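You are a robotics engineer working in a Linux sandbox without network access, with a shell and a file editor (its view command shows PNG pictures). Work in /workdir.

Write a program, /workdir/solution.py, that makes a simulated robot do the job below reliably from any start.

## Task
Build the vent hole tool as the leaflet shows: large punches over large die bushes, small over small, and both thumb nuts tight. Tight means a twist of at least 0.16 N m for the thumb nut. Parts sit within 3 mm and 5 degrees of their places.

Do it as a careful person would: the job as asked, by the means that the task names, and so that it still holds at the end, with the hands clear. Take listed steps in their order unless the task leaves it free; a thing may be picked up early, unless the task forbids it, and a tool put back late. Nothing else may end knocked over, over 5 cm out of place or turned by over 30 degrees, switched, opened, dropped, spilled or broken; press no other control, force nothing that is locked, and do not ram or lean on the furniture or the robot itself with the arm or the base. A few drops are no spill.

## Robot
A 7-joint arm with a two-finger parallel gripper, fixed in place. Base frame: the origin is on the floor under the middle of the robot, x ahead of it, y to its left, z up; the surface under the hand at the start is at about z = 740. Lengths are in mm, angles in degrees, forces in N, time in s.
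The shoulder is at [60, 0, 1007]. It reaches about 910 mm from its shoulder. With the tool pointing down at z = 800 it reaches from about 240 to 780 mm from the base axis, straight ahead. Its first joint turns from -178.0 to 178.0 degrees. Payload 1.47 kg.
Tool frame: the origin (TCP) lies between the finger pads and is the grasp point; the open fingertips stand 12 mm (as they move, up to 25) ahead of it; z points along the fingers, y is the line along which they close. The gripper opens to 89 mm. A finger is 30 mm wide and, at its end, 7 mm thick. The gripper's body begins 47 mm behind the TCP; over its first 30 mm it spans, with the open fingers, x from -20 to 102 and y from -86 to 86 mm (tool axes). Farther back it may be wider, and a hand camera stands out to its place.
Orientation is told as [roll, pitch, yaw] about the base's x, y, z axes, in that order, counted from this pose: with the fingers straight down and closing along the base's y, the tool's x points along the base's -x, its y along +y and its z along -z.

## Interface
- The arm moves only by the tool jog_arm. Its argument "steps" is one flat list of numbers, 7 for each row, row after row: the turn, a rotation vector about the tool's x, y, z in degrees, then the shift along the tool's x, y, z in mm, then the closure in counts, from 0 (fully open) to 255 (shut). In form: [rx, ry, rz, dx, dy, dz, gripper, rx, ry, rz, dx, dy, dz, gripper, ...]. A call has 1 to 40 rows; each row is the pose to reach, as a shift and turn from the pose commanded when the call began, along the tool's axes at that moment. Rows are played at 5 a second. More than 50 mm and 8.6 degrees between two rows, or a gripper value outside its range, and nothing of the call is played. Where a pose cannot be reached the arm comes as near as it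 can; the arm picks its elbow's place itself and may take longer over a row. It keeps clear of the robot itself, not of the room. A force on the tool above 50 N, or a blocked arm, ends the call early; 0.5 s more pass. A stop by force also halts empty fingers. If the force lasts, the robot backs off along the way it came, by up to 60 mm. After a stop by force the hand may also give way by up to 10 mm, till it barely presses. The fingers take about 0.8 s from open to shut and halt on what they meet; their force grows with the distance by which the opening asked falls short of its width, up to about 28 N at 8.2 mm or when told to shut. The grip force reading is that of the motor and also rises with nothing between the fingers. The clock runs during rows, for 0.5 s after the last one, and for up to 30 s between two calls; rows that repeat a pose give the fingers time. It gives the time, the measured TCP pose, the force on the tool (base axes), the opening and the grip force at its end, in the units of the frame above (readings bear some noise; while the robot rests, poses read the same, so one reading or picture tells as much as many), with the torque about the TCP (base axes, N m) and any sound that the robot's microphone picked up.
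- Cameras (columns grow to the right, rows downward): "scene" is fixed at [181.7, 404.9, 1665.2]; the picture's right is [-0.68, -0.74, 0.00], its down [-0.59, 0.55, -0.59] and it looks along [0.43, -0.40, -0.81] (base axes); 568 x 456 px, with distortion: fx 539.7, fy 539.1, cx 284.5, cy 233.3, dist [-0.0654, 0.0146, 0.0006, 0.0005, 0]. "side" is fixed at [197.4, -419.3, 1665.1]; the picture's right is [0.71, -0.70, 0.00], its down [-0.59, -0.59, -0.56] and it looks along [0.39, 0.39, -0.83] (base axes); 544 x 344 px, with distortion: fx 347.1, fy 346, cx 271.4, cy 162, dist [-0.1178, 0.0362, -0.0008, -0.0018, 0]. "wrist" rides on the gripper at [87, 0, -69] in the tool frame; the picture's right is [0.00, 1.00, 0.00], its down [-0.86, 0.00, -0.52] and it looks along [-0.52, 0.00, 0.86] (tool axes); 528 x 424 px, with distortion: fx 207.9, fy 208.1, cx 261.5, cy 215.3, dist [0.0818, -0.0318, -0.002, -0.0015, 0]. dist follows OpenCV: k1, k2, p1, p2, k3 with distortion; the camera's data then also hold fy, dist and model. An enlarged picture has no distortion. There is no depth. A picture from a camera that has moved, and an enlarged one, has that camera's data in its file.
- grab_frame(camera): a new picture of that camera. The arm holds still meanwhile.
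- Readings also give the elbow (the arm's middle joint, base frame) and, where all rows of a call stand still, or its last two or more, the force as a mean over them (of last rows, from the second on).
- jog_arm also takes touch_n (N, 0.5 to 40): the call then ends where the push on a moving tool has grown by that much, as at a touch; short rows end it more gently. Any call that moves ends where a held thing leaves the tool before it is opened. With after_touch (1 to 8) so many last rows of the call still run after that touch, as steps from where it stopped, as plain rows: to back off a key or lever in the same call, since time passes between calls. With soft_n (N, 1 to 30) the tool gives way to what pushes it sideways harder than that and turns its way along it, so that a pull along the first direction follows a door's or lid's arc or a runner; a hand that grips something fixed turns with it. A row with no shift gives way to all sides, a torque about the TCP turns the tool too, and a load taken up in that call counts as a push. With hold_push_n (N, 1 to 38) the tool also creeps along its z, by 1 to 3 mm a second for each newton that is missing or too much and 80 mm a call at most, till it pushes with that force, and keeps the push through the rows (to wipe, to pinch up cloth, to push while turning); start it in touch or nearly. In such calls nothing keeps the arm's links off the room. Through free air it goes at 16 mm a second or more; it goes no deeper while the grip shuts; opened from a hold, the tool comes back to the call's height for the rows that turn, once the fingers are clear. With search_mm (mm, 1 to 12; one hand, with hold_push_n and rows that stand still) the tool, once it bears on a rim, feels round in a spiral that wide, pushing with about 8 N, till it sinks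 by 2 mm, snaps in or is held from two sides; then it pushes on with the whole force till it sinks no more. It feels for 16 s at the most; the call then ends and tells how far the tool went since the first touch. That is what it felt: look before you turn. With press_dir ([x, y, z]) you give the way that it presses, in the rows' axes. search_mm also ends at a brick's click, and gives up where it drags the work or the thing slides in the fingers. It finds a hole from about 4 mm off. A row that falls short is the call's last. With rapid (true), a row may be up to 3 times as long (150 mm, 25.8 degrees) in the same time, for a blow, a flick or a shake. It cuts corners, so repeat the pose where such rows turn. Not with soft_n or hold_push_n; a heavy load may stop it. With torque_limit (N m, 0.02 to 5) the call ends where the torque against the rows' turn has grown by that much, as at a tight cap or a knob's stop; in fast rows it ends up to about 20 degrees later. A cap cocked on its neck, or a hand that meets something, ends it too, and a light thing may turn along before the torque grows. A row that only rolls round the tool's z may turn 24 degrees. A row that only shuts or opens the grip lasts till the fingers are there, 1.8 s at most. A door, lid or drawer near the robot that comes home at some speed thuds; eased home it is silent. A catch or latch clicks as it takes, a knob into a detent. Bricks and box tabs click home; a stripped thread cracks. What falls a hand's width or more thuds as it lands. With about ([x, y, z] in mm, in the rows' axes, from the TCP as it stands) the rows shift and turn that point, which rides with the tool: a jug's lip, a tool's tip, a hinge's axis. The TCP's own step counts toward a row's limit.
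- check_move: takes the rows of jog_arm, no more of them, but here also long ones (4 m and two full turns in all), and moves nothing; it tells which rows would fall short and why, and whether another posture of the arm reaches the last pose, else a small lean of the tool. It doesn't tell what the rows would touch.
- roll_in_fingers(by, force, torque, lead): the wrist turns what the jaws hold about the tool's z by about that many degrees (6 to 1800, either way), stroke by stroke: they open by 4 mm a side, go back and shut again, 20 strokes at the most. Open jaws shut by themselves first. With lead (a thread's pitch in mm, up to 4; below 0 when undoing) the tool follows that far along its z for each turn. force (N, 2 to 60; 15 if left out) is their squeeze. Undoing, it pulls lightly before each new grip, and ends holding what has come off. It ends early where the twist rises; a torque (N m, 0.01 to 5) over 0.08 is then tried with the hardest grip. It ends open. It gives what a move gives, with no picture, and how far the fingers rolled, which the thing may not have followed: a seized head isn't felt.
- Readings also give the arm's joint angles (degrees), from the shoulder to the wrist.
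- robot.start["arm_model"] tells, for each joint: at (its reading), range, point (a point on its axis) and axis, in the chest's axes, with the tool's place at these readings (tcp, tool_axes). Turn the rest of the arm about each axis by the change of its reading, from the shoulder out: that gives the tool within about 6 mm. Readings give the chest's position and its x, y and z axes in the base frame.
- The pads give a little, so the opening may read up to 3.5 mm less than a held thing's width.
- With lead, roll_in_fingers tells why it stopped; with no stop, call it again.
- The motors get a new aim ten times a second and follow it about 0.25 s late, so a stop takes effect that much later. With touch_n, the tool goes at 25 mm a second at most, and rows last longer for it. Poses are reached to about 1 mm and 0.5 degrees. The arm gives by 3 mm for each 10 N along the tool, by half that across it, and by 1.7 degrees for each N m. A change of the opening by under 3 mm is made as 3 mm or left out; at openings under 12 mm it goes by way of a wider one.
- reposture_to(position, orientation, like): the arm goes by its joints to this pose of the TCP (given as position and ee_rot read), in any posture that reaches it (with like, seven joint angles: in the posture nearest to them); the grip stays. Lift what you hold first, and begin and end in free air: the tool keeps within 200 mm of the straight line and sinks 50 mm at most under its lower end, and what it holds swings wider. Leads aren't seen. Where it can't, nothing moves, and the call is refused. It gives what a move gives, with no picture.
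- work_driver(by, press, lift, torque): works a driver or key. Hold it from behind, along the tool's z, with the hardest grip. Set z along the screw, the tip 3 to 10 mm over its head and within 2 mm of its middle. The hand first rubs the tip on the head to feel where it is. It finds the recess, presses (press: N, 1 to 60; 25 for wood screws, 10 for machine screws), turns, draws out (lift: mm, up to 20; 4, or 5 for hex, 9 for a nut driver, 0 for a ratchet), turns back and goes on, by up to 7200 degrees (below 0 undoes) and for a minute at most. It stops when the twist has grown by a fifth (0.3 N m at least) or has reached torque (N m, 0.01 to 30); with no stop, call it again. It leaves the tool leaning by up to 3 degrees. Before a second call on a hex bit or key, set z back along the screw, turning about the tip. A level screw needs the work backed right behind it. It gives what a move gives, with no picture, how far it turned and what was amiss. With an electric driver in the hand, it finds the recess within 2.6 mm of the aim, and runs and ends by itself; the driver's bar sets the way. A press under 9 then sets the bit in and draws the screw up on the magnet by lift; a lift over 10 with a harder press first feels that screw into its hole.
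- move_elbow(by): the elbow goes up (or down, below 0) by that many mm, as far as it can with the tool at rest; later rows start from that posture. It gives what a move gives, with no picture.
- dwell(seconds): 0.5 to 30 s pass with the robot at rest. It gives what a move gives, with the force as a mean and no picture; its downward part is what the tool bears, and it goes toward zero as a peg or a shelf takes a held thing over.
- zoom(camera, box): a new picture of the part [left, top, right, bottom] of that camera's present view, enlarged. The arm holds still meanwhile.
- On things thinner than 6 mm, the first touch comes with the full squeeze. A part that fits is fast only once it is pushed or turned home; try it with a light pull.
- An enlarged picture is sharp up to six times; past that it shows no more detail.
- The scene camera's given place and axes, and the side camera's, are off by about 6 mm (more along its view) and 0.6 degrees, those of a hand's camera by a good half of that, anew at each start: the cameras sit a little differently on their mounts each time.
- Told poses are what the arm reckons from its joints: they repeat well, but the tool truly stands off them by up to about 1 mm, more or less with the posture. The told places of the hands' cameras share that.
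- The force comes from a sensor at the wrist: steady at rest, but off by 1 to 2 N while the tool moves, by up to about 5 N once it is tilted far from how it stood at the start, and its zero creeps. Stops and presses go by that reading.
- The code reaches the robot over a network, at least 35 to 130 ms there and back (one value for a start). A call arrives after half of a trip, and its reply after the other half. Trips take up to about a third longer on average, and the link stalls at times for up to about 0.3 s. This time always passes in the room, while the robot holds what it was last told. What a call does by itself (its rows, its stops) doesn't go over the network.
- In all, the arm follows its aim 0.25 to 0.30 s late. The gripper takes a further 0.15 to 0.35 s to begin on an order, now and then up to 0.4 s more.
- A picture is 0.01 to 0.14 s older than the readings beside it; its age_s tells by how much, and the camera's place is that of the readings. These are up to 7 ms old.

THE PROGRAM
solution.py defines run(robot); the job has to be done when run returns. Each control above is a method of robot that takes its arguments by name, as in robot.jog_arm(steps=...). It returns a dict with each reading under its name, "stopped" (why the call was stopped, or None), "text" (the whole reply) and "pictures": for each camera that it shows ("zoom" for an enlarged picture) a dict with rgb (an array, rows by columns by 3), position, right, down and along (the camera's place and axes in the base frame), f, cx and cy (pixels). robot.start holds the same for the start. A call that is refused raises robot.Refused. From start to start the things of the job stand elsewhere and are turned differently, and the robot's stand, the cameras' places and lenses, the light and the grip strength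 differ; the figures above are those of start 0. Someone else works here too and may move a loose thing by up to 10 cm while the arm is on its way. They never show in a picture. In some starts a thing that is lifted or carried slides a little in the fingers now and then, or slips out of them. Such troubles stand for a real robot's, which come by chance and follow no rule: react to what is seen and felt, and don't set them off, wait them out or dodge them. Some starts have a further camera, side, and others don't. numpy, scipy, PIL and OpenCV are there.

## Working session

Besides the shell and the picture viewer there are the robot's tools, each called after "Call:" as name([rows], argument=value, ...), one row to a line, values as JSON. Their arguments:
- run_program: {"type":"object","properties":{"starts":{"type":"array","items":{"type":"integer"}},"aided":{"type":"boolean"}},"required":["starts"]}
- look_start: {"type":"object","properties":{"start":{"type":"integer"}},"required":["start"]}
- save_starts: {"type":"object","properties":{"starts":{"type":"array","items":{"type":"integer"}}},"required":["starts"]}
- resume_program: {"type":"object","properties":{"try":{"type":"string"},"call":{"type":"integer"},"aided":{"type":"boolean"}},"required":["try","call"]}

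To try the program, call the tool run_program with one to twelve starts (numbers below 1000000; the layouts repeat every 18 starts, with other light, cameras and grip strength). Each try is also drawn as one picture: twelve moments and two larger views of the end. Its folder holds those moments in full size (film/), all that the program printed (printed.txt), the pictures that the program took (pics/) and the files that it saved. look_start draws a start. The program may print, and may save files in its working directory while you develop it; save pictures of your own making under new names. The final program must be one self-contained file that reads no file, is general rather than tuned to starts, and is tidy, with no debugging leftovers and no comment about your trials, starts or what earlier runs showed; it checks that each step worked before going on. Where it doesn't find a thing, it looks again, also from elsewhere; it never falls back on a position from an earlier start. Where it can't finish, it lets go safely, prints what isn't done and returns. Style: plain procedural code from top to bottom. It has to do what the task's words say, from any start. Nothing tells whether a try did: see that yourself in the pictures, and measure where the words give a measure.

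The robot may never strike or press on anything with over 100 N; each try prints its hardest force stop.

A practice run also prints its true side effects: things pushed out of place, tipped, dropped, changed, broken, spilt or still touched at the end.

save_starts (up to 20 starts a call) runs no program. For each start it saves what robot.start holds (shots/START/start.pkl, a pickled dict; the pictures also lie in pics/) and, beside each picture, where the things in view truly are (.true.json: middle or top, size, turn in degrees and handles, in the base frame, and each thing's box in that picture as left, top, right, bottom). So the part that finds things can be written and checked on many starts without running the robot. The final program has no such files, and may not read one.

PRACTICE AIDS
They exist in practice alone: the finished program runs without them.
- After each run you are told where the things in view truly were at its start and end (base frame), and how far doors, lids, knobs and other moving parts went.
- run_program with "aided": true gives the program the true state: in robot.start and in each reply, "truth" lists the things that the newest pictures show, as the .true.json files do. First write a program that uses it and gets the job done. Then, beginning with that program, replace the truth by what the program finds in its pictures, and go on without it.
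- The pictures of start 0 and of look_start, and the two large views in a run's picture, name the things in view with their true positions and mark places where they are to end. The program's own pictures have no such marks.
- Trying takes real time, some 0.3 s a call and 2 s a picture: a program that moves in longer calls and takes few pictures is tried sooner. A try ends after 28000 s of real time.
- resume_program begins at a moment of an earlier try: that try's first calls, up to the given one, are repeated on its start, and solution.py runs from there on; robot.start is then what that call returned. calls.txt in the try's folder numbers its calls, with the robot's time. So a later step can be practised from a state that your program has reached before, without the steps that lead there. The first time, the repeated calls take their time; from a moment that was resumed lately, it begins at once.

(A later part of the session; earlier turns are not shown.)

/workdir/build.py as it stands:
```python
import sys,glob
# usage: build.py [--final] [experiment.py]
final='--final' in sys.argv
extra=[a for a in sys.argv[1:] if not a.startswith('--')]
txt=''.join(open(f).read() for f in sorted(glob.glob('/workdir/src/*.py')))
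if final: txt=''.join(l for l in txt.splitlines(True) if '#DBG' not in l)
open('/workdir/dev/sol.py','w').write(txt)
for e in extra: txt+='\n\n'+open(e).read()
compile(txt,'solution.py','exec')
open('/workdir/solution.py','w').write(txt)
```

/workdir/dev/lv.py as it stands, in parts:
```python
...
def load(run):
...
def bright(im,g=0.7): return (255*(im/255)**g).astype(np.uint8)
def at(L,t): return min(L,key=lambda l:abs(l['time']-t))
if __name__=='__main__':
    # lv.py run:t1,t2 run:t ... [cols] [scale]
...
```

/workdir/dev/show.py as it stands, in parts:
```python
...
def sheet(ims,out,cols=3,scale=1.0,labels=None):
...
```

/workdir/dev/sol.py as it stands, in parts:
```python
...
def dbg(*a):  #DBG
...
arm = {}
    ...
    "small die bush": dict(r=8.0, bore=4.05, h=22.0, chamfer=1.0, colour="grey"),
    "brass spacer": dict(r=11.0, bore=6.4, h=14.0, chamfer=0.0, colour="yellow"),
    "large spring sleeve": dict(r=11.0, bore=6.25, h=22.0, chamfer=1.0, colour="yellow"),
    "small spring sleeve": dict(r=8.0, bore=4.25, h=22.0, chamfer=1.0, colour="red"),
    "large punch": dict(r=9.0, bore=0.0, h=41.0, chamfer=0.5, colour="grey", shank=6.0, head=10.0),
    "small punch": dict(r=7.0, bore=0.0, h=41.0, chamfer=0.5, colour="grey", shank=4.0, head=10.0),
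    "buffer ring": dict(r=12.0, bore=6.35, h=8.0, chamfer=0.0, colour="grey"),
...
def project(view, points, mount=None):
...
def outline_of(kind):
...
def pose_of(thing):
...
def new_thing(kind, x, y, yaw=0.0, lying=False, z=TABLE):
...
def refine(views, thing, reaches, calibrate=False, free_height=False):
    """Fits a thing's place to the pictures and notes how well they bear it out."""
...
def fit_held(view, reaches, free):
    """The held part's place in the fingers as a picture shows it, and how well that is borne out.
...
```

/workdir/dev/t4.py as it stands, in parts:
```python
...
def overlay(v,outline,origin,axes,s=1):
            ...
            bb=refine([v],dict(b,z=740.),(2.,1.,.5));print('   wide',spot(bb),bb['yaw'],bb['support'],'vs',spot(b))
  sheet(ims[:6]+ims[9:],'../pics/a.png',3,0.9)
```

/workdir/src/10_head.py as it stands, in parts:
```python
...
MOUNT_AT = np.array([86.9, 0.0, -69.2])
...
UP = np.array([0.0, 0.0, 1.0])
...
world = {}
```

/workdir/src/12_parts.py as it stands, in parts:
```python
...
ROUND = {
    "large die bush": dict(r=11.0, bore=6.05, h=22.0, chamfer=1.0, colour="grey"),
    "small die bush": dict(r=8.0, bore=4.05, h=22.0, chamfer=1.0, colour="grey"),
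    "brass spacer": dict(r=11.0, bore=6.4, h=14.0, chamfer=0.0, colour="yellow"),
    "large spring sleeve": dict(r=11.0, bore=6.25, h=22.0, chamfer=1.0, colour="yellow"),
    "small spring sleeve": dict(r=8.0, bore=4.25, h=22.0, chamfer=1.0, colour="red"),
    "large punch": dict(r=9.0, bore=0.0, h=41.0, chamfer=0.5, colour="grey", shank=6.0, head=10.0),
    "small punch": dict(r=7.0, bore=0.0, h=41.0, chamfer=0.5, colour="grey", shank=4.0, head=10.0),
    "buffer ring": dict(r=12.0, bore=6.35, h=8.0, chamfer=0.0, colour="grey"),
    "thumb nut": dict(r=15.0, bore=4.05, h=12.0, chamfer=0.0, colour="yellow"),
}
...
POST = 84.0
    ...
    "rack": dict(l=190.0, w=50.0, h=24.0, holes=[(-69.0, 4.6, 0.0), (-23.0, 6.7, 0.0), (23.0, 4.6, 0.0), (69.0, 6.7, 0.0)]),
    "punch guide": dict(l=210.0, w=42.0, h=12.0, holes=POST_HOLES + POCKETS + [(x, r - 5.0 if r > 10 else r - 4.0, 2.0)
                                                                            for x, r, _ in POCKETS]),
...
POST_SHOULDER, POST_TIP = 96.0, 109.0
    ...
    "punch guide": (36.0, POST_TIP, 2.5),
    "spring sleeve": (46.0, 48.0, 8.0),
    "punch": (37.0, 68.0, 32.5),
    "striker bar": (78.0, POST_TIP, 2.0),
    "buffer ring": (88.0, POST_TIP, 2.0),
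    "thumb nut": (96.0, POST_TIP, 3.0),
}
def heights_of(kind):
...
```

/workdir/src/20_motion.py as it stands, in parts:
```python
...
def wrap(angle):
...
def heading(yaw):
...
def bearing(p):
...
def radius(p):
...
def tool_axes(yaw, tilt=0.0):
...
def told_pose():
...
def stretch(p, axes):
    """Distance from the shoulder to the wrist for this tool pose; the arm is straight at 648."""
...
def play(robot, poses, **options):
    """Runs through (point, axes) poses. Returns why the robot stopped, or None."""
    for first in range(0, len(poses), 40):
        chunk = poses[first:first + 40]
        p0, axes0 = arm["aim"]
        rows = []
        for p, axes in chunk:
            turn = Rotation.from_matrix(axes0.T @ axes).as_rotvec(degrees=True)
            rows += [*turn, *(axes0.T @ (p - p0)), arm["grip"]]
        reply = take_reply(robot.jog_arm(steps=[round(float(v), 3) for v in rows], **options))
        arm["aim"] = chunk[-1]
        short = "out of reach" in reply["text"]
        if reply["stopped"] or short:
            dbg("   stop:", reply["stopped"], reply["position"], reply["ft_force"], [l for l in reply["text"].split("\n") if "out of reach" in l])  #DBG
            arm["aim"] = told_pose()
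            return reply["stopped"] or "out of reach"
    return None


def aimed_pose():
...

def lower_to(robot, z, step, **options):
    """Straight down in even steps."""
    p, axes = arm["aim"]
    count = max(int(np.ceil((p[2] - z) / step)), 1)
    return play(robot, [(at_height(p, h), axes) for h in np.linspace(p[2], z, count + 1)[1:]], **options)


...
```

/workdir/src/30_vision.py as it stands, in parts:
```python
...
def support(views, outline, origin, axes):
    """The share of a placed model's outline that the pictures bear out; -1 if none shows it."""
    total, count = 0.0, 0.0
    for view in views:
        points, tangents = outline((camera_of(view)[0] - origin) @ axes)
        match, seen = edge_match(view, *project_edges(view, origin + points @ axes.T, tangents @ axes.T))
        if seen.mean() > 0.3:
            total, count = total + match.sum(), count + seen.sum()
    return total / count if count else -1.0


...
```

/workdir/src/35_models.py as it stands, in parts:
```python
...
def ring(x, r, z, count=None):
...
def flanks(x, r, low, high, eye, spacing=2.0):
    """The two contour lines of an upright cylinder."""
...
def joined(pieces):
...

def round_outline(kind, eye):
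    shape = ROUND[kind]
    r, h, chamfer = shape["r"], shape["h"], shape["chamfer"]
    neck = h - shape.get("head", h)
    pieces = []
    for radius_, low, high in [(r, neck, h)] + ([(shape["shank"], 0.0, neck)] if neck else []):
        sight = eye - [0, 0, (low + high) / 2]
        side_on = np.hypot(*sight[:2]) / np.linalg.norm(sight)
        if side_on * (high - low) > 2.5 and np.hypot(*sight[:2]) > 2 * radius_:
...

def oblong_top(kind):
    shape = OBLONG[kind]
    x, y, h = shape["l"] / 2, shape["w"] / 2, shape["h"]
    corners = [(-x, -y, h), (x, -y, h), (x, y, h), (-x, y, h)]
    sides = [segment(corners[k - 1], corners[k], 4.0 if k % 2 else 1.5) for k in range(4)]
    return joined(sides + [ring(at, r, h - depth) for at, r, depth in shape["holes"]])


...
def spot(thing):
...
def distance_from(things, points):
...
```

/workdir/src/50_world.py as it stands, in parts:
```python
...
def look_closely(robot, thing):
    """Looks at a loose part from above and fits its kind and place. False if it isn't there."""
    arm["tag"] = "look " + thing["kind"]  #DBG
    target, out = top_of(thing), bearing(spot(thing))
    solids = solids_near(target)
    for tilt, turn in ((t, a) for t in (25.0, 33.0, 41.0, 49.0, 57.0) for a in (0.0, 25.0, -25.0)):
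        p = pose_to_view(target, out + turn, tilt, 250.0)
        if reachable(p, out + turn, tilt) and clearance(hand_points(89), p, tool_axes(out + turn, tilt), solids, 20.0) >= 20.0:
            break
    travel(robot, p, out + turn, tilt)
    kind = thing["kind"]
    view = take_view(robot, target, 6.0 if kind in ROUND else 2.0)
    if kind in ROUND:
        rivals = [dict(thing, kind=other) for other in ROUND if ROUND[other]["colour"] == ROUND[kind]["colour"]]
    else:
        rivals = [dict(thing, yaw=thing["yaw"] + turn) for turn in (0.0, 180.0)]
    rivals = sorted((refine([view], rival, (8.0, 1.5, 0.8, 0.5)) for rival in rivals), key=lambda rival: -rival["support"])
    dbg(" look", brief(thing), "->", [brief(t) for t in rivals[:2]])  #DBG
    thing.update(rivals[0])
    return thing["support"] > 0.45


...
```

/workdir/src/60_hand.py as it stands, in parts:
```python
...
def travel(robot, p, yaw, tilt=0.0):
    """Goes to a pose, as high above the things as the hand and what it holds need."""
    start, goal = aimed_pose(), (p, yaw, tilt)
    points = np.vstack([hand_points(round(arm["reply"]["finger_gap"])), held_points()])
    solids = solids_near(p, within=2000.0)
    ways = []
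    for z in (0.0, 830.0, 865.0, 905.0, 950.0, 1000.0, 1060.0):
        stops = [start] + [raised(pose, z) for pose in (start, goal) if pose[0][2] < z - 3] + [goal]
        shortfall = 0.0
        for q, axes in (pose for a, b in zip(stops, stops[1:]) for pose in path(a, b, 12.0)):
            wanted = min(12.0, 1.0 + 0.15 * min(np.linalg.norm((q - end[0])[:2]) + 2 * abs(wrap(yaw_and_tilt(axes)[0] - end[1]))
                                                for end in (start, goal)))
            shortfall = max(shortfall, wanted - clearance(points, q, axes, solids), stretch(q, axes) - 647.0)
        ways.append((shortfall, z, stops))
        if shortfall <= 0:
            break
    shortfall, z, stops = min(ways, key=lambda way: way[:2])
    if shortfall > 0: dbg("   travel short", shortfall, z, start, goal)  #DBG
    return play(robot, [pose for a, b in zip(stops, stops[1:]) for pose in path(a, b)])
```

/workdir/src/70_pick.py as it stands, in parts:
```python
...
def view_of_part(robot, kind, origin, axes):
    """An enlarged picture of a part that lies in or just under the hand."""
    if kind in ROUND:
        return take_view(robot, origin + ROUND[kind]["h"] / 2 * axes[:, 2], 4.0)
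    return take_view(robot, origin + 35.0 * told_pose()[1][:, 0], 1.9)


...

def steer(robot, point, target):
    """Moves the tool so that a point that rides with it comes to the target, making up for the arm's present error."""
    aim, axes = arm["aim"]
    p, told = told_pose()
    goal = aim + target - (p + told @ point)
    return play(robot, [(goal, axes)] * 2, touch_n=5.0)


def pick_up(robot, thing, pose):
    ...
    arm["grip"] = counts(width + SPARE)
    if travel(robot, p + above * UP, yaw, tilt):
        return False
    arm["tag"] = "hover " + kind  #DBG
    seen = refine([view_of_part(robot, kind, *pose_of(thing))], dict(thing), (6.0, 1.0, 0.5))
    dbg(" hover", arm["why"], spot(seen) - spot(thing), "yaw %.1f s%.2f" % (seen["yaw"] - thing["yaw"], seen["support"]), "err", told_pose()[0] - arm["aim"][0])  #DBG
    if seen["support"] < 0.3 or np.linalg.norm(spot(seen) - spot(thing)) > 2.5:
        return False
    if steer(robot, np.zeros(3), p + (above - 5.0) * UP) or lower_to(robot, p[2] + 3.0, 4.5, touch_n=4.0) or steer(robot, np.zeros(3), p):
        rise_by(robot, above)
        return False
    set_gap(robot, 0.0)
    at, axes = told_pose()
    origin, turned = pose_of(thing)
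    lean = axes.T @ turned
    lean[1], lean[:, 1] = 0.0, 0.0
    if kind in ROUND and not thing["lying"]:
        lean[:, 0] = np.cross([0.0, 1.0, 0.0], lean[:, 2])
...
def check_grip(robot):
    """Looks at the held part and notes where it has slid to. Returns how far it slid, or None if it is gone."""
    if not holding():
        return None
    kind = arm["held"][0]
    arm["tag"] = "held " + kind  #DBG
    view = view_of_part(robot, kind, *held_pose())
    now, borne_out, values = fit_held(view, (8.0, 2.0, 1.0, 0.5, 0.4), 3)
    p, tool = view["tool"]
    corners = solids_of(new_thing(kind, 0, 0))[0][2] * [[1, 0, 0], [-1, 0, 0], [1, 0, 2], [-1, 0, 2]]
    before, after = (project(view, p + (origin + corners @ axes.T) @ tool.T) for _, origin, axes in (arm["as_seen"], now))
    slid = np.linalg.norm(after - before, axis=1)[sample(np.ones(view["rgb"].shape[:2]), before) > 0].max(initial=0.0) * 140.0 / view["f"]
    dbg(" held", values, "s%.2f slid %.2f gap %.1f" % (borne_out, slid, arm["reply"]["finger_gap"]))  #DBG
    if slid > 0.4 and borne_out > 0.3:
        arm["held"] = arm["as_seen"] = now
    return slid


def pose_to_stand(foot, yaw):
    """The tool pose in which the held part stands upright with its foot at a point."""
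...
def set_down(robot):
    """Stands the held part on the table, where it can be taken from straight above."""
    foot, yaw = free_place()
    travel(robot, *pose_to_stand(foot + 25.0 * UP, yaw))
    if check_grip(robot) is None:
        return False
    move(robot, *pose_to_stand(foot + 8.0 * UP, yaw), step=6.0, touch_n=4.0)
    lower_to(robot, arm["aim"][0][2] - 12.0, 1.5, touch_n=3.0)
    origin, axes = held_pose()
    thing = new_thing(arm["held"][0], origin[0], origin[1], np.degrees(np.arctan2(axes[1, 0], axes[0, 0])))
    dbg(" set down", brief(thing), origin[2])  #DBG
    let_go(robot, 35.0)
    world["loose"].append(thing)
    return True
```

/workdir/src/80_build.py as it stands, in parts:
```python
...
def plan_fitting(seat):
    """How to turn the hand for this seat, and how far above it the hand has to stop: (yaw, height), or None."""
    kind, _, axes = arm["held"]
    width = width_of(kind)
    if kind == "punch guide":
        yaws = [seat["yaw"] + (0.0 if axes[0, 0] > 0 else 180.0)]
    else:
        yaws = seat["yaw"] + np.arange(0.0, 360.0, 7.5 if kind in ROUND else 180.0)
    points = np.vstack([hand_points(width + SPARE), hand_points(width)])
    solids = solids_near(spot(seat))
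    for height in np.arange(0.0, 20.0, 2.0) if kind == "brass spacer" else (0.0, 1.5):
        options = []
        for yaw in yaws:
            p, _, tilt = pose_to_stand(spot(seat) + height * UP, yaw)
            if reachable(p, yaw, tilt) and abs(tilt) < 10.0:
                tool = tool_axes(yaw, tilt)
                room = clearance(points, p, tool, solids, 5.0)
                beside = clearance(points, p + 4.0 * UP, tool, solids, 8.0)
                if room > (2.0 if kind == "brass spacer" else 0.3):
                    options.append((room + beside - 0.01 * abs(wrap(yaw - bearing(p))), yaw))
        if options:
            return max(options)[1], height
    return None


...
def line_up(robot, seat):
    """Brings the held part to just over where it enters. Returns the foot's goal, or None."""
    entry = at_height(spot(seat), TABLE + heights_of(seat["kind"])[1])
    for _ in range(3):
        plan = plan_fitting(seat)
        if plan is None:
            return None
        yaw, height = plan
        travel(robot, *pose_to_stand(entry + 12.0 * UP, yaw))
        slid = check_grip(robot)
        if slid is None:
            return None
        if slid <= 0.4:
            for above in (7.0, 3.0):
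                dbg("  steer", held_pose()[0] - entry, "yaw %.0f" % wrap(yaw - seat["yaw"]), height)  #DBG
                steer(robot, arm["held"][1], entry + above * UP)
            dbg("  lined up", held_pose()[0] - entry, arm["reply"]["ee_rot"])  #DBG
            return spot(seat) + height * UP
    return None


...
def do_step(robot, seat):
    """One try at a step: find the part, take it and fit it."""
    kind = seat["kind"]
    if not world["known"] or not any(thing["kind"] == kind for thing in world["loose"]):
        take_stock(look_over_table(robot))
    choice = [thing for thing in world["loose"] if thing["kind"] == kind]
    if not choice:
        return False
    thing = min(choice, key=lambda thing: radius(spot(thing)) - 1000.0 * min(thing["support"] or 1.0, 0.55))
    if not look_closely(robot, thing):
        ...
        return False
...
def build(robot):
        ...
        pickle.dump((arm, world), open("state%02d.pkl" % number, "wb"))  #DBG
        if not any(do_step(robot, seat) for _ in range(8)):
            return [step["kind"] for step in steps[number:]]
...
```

View /workdir/pics/a.png

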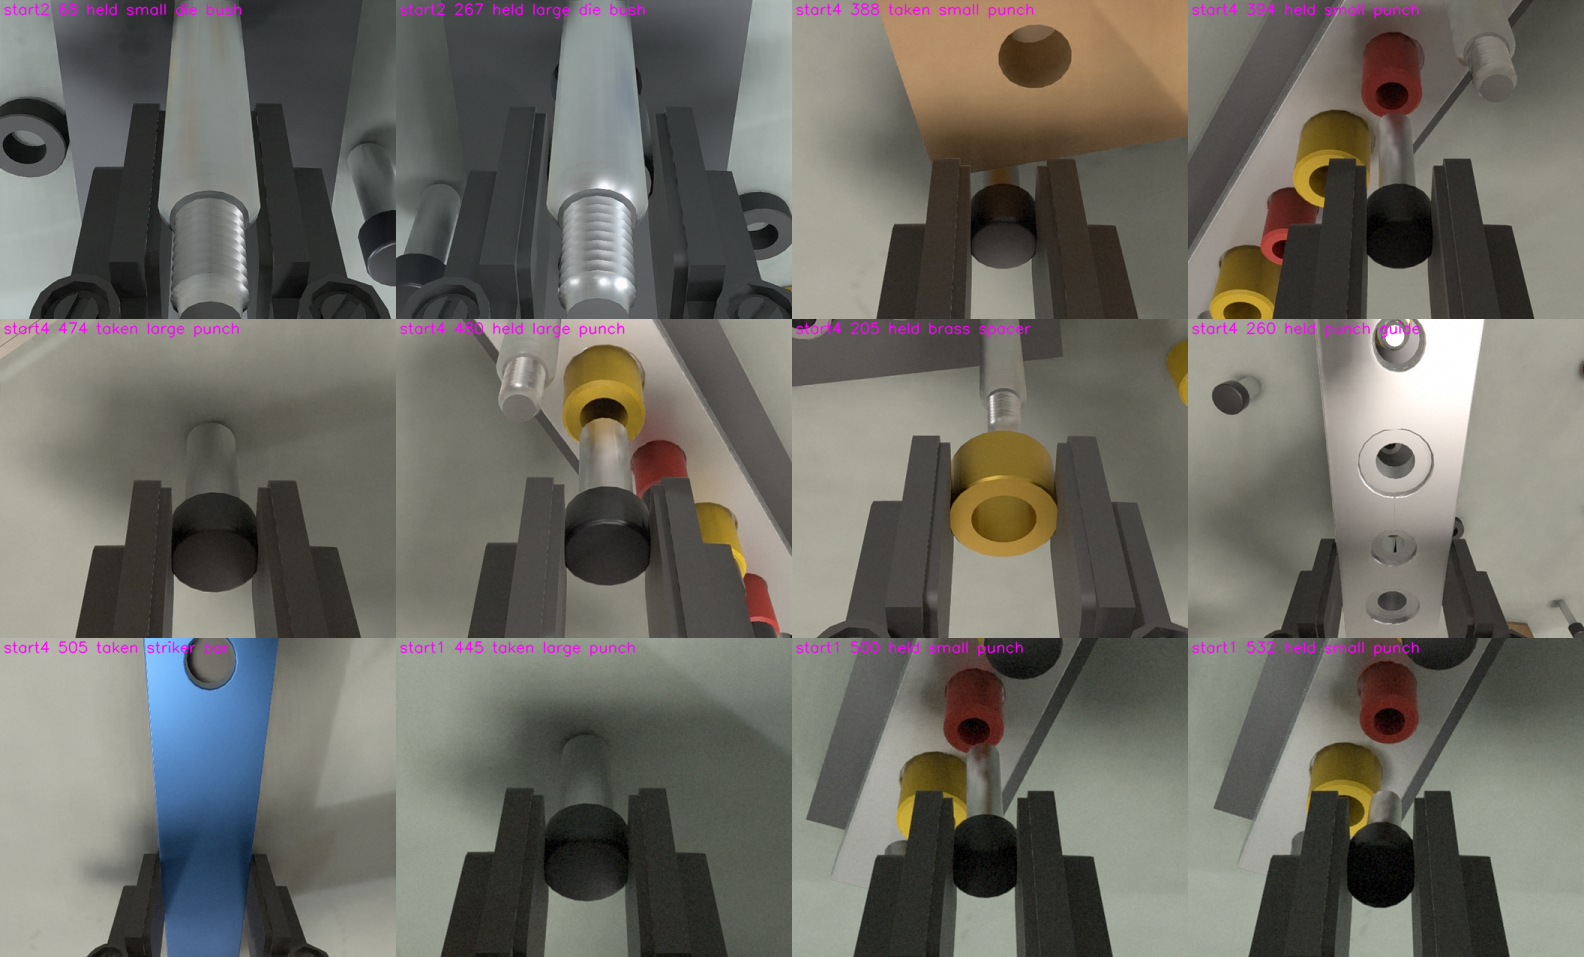

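```bash
cd /workdir/dev && python3 - <<'EOF'
import json,collections
D=collections.defaultdict(set)
for s in range(18):
    for t in json.load(open(f'/workdir/shots/{s}/pics/000_scene.true.json'))['things']:
        D[t['name']].add((tuple(t['size']),tuple(t['foot_top_z']),t['centre'][2]))
for k,v in D.items(): print(k,sorted(v)[:4])
EOF
cat > m3.py <<'EOF'
import sol,re; from sol import *
from lv import *
from t4 import overlay
def mount_of(run):
    l=[l for l in open(f'/workdir/runs/{run}/dbg.txt') if ' base base' in l][-1]
    return np.array(l[l.index('[')+1:l.index(']')].split(),float)
def instances(runs,kind):
    out=[]
    for r in runs:
        L=load(r);m=mount_of(r)
        for i,l in enumerate(L):
            if l['tag']=='taken '+kind and L[i-1]['tag']=='hover '+kind:
                out.append(dict(m=m,look=L[i-2],hover=L[i-1],taken=l,held=L[i+1] if L[i+1]['tag']=='held '+kind else None,xy=L[i-2]['target'][:2]))
    return out
if __name__=='__main__':
  runs=['009_start1','009_start2','009_start4']
  ims=[]
  for kind in ('large punch','small punch','brass spacer','large spring sleeve'):
    I=instances(runs,kind)
    for i in I[-2:]:
        arm['mount']=i['m']
        t=refine([i['look']],new_thing(kind,*i['xy']),(8.,1.5,.8,.5))
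        v=i['taken']; t=refine([v],t,(1.5,.8,.4))
        p,A=v['tool'];o,R=pose_of(t);o=A.T@(o-p);R=A.T@R
        v=i['held'];p,A=v['tool']
        im=overlay(v,outline_of(kind),p+A@o,A@R,2)
        ims.append(im[180:760,330:730])
  sheet(ims,'../pics/a.png',4,1)
EOF
python3 m3.py
```

```text
large die bush [((22.0, 21.0, 22.0), (740.0, 762.0), 751.0)]
large spring sleeve [((22.0, 21.0, 22.0), (740.0, 762.0), 751.0)]
large punch [((18.0, 18.0, 41.0), (740.0, 781.0), 760.0)]
small die bush [((16.0, 15.0, 22.0), (740.0, 762.0), 751.0)]
small spring sleeve [((16.0, 15.0, 22.0), (740.0, 762.0), 751.0)]
small punch [((14.0, 14.0, 41.0), (740.0, 781.0), 760.0)]
punch guide [((210.0, 42.0, 12.0), (740.0, 752.0), 746.0)]
striker bar [((210.0, 34.0, 10.0), (740.0, 750.0), 745.0)]
brass spacer [((22.0, 21.0, 14.0), (740.0, 754.0), 747.0)]
buffer ring [((24.0, 23.0, 8.0), (740.0, 748.0), 744.0)]
```

View /workdir/pics/a.png

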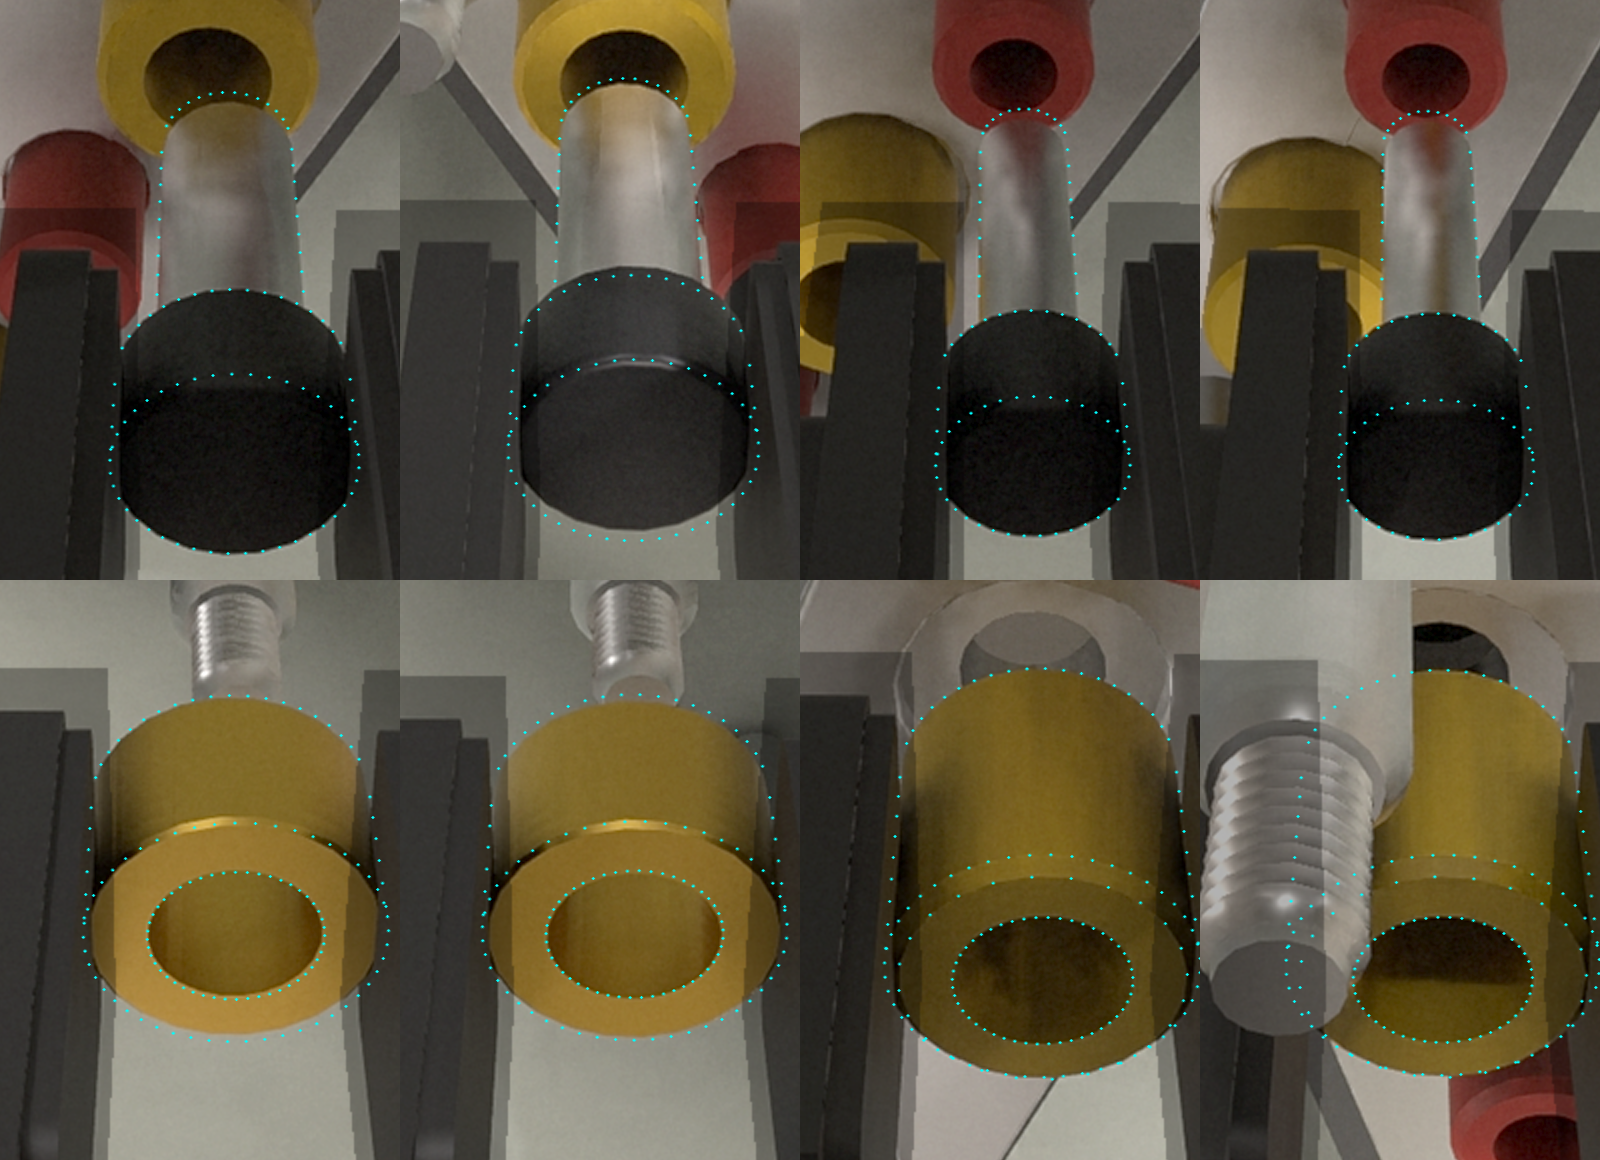

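```bash
cd /workdir && python3 - <<'EOF'
s=open('src/35_models.py').read()
old=s[s.index('def round_outline('):s.index('def oblong_top(')]
new='''def cylinder_outline(r, low, high, chamfers, eye, bore, inner_edges):
    """What shows of a chamfered cylinder: its contour and, with inner_edges, the near rim of the end in view."""
    sight = eye - [0, 0, (low + high) / 2]
    side_on = np.hypot(*sight[:2]) / np.linalg.norm(sight)
    pieces = []
    if side_on * (high - low) > 2.5 and np.hypot(*sight[:2]) > 2 * r:
        pieces += flanks(0.0, r, low + chamfers[0], high - chamfers[1], eye, 1.5 / side_on)
    for z, outward, chamfer in ((low, -1.0, chamfers[0]), (high, 1.0, chamfers[1])):
        points, tangents = ring(0.0, r, z - outward * chamfer)
        near = ((eye - points)[:, :2] * points[:, :2]).sum(1) / r > 0.12 * np.linalg.norm(sight)
        if outward * (eye[2] - z) <= 0:
            pieces.append((points[near], tangents[near]))
            continue
        shown = ~near | (inner_edges and chamfer != 0.5)
        pieces.append((points[shown], tangents[shown]))
        if inner_edges and chamfer:
            pieces.append((ring(0.0, r - chamfer, z, len(points))[0][near], tangents[near]))
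        if bore:
            pieces.append(ring(0.0, bore, z, 48))
    return joined(pieces)


def round_outline(kind, eye):
    shape = ROUND[kind]
    r, h, chamfer = shape["r"], shape["h"], shape["chamfer"]
    if "shank" not in shape:
        return cylinder_outline(r, 0.0, h, (chamfer, chamfer), eye, shape["bore"], True)
    neck = h - shape["head"]
    points, tangents = cylinder_outline(shape["shank"], 0.0, neck, (shape["point"], 0.0), eye, 0.0, False)
    shown = points[:, 2] < neck
    if eye[2] > neck:
        crossing = points + (eye - points) * ((neck - points[:, 2]) / (eye[2] - points[:, 2]))[:, None]
        shown &= np.hypot(crossing[:, 0], crossing[:, 1]) > r + 0.5
    return joined([(points[shown], tangents[shown]), cylinder_outline(r, neck, h, (shape["under"], chamfer), eye, 0.0, False)])


'''
s=s.replace(old,new)
open('src/35_models.py','w').write(s)
s=open('src/12_parts.py').read()
s=s.replace('bore=6.4, h=14.0, chamfer=0.0','bore=6.4, h=14.0, chamfer=0.5').replace('head=10.0)','head=10.0, point=1.5, under=0.5)')
s=s.replace('bore=4.05, h=12.0, chamfer=0.0','bore=4.05, h=14.0, chamfer=0.0')
s=s.replace('r - 4.0, 2.0)','r - 4.0, 3.0)')
s=s.replace('(46.0, 48.0, 8.0)','(45.0, 48.0, 8.0)').replace('(37.0, 68.0, 32.5)','(36.0, 67.0, 32.5)').replace('(78.0, POST','(77.0, POST').replace('(88.0, POST','(87.0, POST').replace('(96.0, POST_TIP, 3.0)','(95.0, POST_TIP, 3.0)')
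open('src/12_parts.py','w').write(s)
s=open('src/30_vision.py').read()
s=s.replace("if seen.mean() > 0.3:","if seen.mean() > 0.2:")
open('src/30_vision.py','w').write(s)
EOF
python3 build.py; cd dev; cat > m4.py <<'EOF'
from m3 import *
def evaluate(kind,I,verbose=False):
    rows=[]
    for i in I:
        arm['mount']=i['m']
        if kind in ROUND: t=refine([i['look']],new_thing(kind,*i['xy']),(8.,1.5,.8,.5))
        else:
            t=max((refine([i['look']],new_thing(kind,*i['xy'],y),(8.,2.5,1.5,.8,.5)) for y in np.arange(0,360,6.)),key=lambda t:t['support']) if 'fit' not in i else i['fit']
            i['fit']=t
        h=refine([i['hover']],dict(t),(6.,1.,.5))
        v=i['taken'];p,A=v['tool'];o,R=pose_of(t);R=A.T@R
        if kind in ROUND:
            z=R[:,2]*[1,0,1];z/=np.linalg.norm(z);R=np.column_stack([np.cross([0,1,0],z),[0,1,0],z])
        arm['held']=(kind,A.T@(o-p)*[1,0,1],R)
        _,s1,v1=fit_held(v,(1.5,.8,.4),1)
        _,s3,v3=fit_held(v,(1.5,.8,.4),3)
        if i['held'] is None: continue
        _,s4,v4=fit_held(i['held'],(8.,2.,1.,.5,.4),3)
        _,s5,v5=fit_held(i['held'],(1.5,.8,.4),1)
        if s4<0.3: continue
        rows.append([t['support'],(spot(h)-spot(t))@A[:,0],h['support'],v1[0],s1,*v3,v5[0],s5,*v4,s4])
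    rows=np.array(rows)
    if verbose: print(rows)
    print(kind,len(rows),np.median(rows,0),'\n      sd',rows.std(0))
if __name__=='__main__':
  runs=sys.argv[1].split(',')
  print('look_s hover_dx hover_s | taken1 s | taken3 | held1 s | held3 s')
  for kind in sys.argv[2:]:
    evaluate(kind,instances(runs,kind))
EOF
python3 m4.py 009_start1,009_start2,009_start4 "large punch" "small punch" "brass spacer" "large spring sleeve" "small spring sleeve" "large die bush" "small die bush" "punch guide"
```

```text
look_s hover_dx hover_s | taken1 s | taken3 | held1 s | held3 s
large punch 6 [ 0.94  0.28  0.7   0.37  0.57  0.24 -0.42 -0.76  0.28  0.75  0.37 -0.05 -0.7   0.85] 
      sd [0.01 0.11 0.04 0.21 0.07 0.41 0.55 0.91 0.48 0.15 0.31 0.74 0.25 0.12]
small punch 7 [ 0.96  0.27  0.73  0.18  0.59  0.74  0.84 -0.89  0.3   0.68  0.64  0.78 -0.82  0.68] 
      sd [0.02 0.22 0.08 0.23 0.1  0.25 0.38 0.36 0.26 0.11 0.3  0.38 0.25 0.11]
brass spacer 6 [0.93 0.06 0.83 0.04 0.87 0.11 0.27 0.2  0.07 0.79 0.14 0.31 0.02 0.79] 
      sd [0.03 0.2  0.03 0.25 0.04 0.33 0.52 0.18 0.26 0.08 0.28 0.48 0.12 0.1 ]
large spring sleeve 6 [ 0.96 -0.05  0.8   0.    0.74  0.2   0.16 -0.06 -0.    0.7   0.15  0.13 -0.08  0.7 ] 
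      sd [0.   0.33 0.05 0.26 0.03 0.35 0.38 0.05 0.25 0.06 0.31 0.38 0.06 0.06]
small spring sleeve 6 [ 0.96  0.13  0.76  0.04  0.72  0.32  0.47 -0.15  0.02  0.7   0.16  0.23 -0.11  0.7 ] 
      sd [0.   0.21 0.03 0.26 0.06 0.26 0.45 0.06 0.26 0.08 0.19 0.42 0.11 0.09]
large die bush 7 [ 0.78  0.07  0.73  0.06  0.85  0.27  0.18 -0.03  0.05  0.84  0.14 -0.07  0.03  0.85] 
      sd [0.04 0.26 0.02 0.29 0.04 0.28 0.41 0.07 0.28 0.12 0.28 0.52 0.13 0.12]
small die bush 6 [ 0.81 -0.08  0.74 -0.25  0.82  0.15  0.54 -0.1  -0.24  0.87  0.16  0.59 -0.05  0.88] 
      sd [0.03 0.33 0.02 0.57 0.04 0.16 0.56 0.06 0.54 0.04 0.17 0.59 0.09 0.04]
punch guide 3 [ 0.82  0.02  0.75  0.08  0.63  0.09 -0.23  0.31  0.13  0.57 -0.08  0.09  0.46  0.56] 
      sd [0.03 0.29 0.03 0.16 0.04 0.25 0.28 0.38 0.24 0.02 0.32 0.54 0.26 0.01]
```

```bash
cd /workdir/dev; cat > m5.py <<'EOF'
from m4 import *
runs='009_start1,009_start2,009_start4'.split(',')
for kind in ('large punch','small punch'):
    I=instances(runs,kind)
    for point,under,ch,head in ((2.0,.5,.5,10),(2.5,.5,.5,10),(2.0,.0,.5,10),(2.0,.8,.8,10),(2.5,.8,.8,10)):
        ROUND[kind].update(point=point,under=under,chamfer=ch,head=head);print(point,under,ch,head,end=' ')
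        evaluate(kind,I)
EOF
python3 m5.py | grep -v " sd"; python3 - <<'EOF'
import sol; from sol import *
from lv import *
from m3 import mount_of
L=load('009_start1');arm['mount']=mount_of('009_start1')
ims=[]
p=np.array([468,-14,746.])
for v in [l for l in L if l['time']>545][:19]:
    u=project(v,p[None])[0].astype(int)
    if 40<u[0]<490 and 40<u[1]<385:
        k=40 if v['tag']=='survey' else 120
        c=v['rgb'][max(u[1]-k,0):u[1]+k,max(u[0]-k,0):u[0]+k]
        ims.append(cv2.resize(bright(c),(400,400),interpolation=cv2.INTER_CUBIC))
sheet(ims[:4],'../pics/a.png',4)
EOF
```

```text
2.0 0.5 0.5 10 large punch 6 [ 0.94  0.28  0.76  0.36  0.59  0.37 -0.23 -0.23  0.35  0.79  0.58  0.17 -0.14  0.84] 
2.5 0.5 0.5 10 large punch 6 [ 0.94  0.31  0.76  0.39  0.57  0.48 -0.04  0.22  0.38  0.76  0.76  0.43  0.38  0.84] 
2.0 0.0 0.5 10 large punch 6 [ 0.94  0.11  0.71  0.16  0.54 -0.48 -1.04  0.74  0.23  0.72 -0.39 -0.74  0.82  0.87] 
2.0 0.8 0.8 10 large punch 6 [ 0.95  0.36  0.76  0.48  0.5   1.83  1.3  -1.04  0.57  0.74  2.15  1.75 -0.94  0.8 ] 
2.5 0.8 0.8 10 large punch 6 [ 0.95  0.48  0.75  0.64  0.51  2.03  1.51 -0.54  0.64  0.74  2.33  1.97 -0.46  0.78] 
2.0 0.5 0.5 10 small punch 7 [ 0.96  0.27  0.78  0.27  0.59  0.86  0.99 -0.33  0.32  0.69  0.81  0.87 -0.3   0.68] 
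2.5 0.5 0.5 10 small punch 7 [0.96 0.27 0.76 0.27 0.56 1.01 1.17 0.27 0.34 0.63 0.93 1.02 0.27 0.68] 
2.0 0.0 0.5 10 small punch 7 [ 0.96  0.19  0.75  0.05  0.57 -0.71 -0.41  0.83  0.1   0.61 -0.69 -0.56  0.88  0.69] 
2.0 0.8 0.8 10 small punch 7 [ 0.96  0.37  0.75  0.37  0.47  2.75  2.89 -1.31  0.37  0.54  2.69  2.77 -1.24  0.7 ] 
2.5 0.8 0.8 10 small punch 7 [ 0.96  0.48  0.73  0.37  0.46  2.87  2.96 -0.7   0.52  0.52  2.85  2.86 -0.65  0.7 ] 
```

View /workdir/pics/a.png

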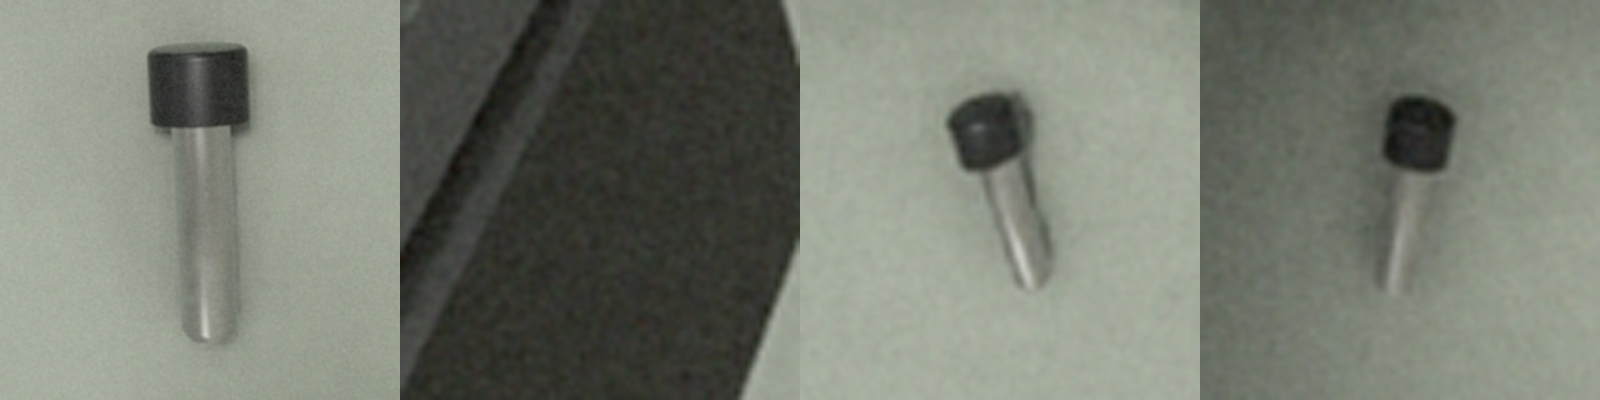

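```bash
cd /workdir && python3 - <<'EOF'
def sub(f,a,b):
    s=open(f).read(); assert a in s,(f,a); open(f,'w').write(s.replace(a,b))
sub('src/12_parts.py','point=1.5, under=0.5)','point=2.0)')
sub('src/35_models.py','(shape["under"], chamfer)','(0.3, chamfer)')
sub('src/20_motion.py','''        if reply["stopped"] or short:
            dbg("   stop:", reply["stopped"], reply["position"], reply["ft_force"], [l for l in reply["text"].split("\\n") if "out of reach" in l])  #DBG
            arm["aim"] = told_pose()
            return reply["stopped"] or "out of reach"
    return None
''','''        stop = reply["stopped"] or ("out of reach" if short else None)
        p, axes = told_pose()
        astray = np.linalg.norm(p - chunk[-1][0]) > 2.0 or np.linalg.norm(axes - chunk[-1][1]) > 0.02
        if stop or (astray and np.linalg.norm(reply["ft_force"]) < 3.0):
            if not stop or "as much as was asked" not in stop: dbg("   stop:", stop, p - chunk[-1][0], reply["ft_force"], [l for l in reply["text"].split("\\n") if "out of reach" in l or "sound" in l or "heard" in l])  #DBG
            arm["aim"] = (p, axes)
        if stop:
            return stop
    return None
''')
sub('src/70_pick.py','''def steer(robot, point, target):
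    """Moves the tool so that a point that rides with it comes to the target, making up for the arm's present error."""
    aim, axes = arm["aim"]
    p, told = told_pose()
    goal = aim + target - (p + told @ point)
    return play(robot, [(goal, axes)] * 2, touch_n=5.0)
''','')
sub('src/20_motion.py','''def lower_to(''','''def steer(robot, p, yaw, tilt):
    """A short move to a pose that makes up for what the arm now stands off its aim."""
    (aim, aimed), (at, axes) = arm["aim"], told_pose()
    return play(robot, [(aim + p - at, tool_axes(yaw, tilt) @ axes.T @ aimed)], touch_n=5.0)


def lower_to(''')
sub('src/70_pick.py','''    if steer(robot, np.zeros(3), p + (above - 5.0) * UP) or lower_to(robot, p[2] + 3.0, 4.5, touch_n=4.0) or steer(robot, np.zeros(3), p):
''','''    if (steer(robot, p + (above - 4.0) * UP, yaw, tilt) or lower_to(robot, arm["aim"][0][2] - above + 7.0, 4.5, touch_n=4.0)
            or steer(robot, p, yaw, tilt)):
''')
sub('src/70_pick.py','''origin + 35.0 * told_pose()[1][:, 0], 1.9)''','''origin + 55.0 * heading(aimed_pose()[1]), 1.7)''')
sub('src/80_build.py','''steer(robot, arm["held"][1], entry + above * UP)''','''steer(robot, *pose_to_stand(entry + above * UP, yaw))''')
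sub('src/80_build.py','''                    options.append((room + beside - 0.01 * abs(wrap(yaw - bearing(p))), yaw))''','''                    sight = np.linspace(p + tool @ MOUNT_AT, p + tool @ [20.0, 0.0, 5.0], 20) + 20.0 * UP
                    hidden = max(14.0 - distance_from([world["base"]], sight).min(), 0.0) if heights_of(kind)[1] < POST_TIP else 0.0
                    options.append((room + beside - hidden - 0.01 * abs(wrap(yaw - bearing(p))), yaw))''')
sub('src/50_world.py','''    for tilt, turn in ((t, a) for t in (25.0, 33.0, 41.0, 49.0, 57.0) for a in (0.0, 25.0, -25.0)):
''','''    ways = [(tilt, turn) for tilt in np.arange(9.0, 58.0, 8.0) for turn in np.arange(-90.0, 91.0, 22.5)]
    for tilt, turn in sorted(ways, key=lambda way: abs(way[0] - 25.0) + 0.1 * abs(way[1]))+ [(25.0, 0.0)]:
''')
sub('src/60_hand.py','''stretch(q, axes) - 647.0)''','''stretch(q, axes) - 647.0,
                            200.0 - radius(q - 247.0 * axes[:, 2]))''')
sub('src/80_build.py','''    thing = min(choice, key=lambda thing: radius(spot(thing)) - 1000.0 * min(thing["support"] or 1.0, 0.55))''','''    thing = max(choice, key=lambda thing: thing["support"])''')
sub('src/70_pick.py','''    world["loose"].append(thing)
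''','''    world["loose"].append(dict(thing, support=1.0))
''')
sub('src/70_pick.py','''    if slid > 0.4 and borne_out > 0.3:
''','''    if slid > 0.5 and borne_out > 0.3:
''')
sub('src/80_build.py','slid <= 0.4','slid <= 0.5')
sub('src/80_build.py','range(8)','range(5)')
EOF
python3 build.py dev/wrap.py
```

```text
(no output)
```

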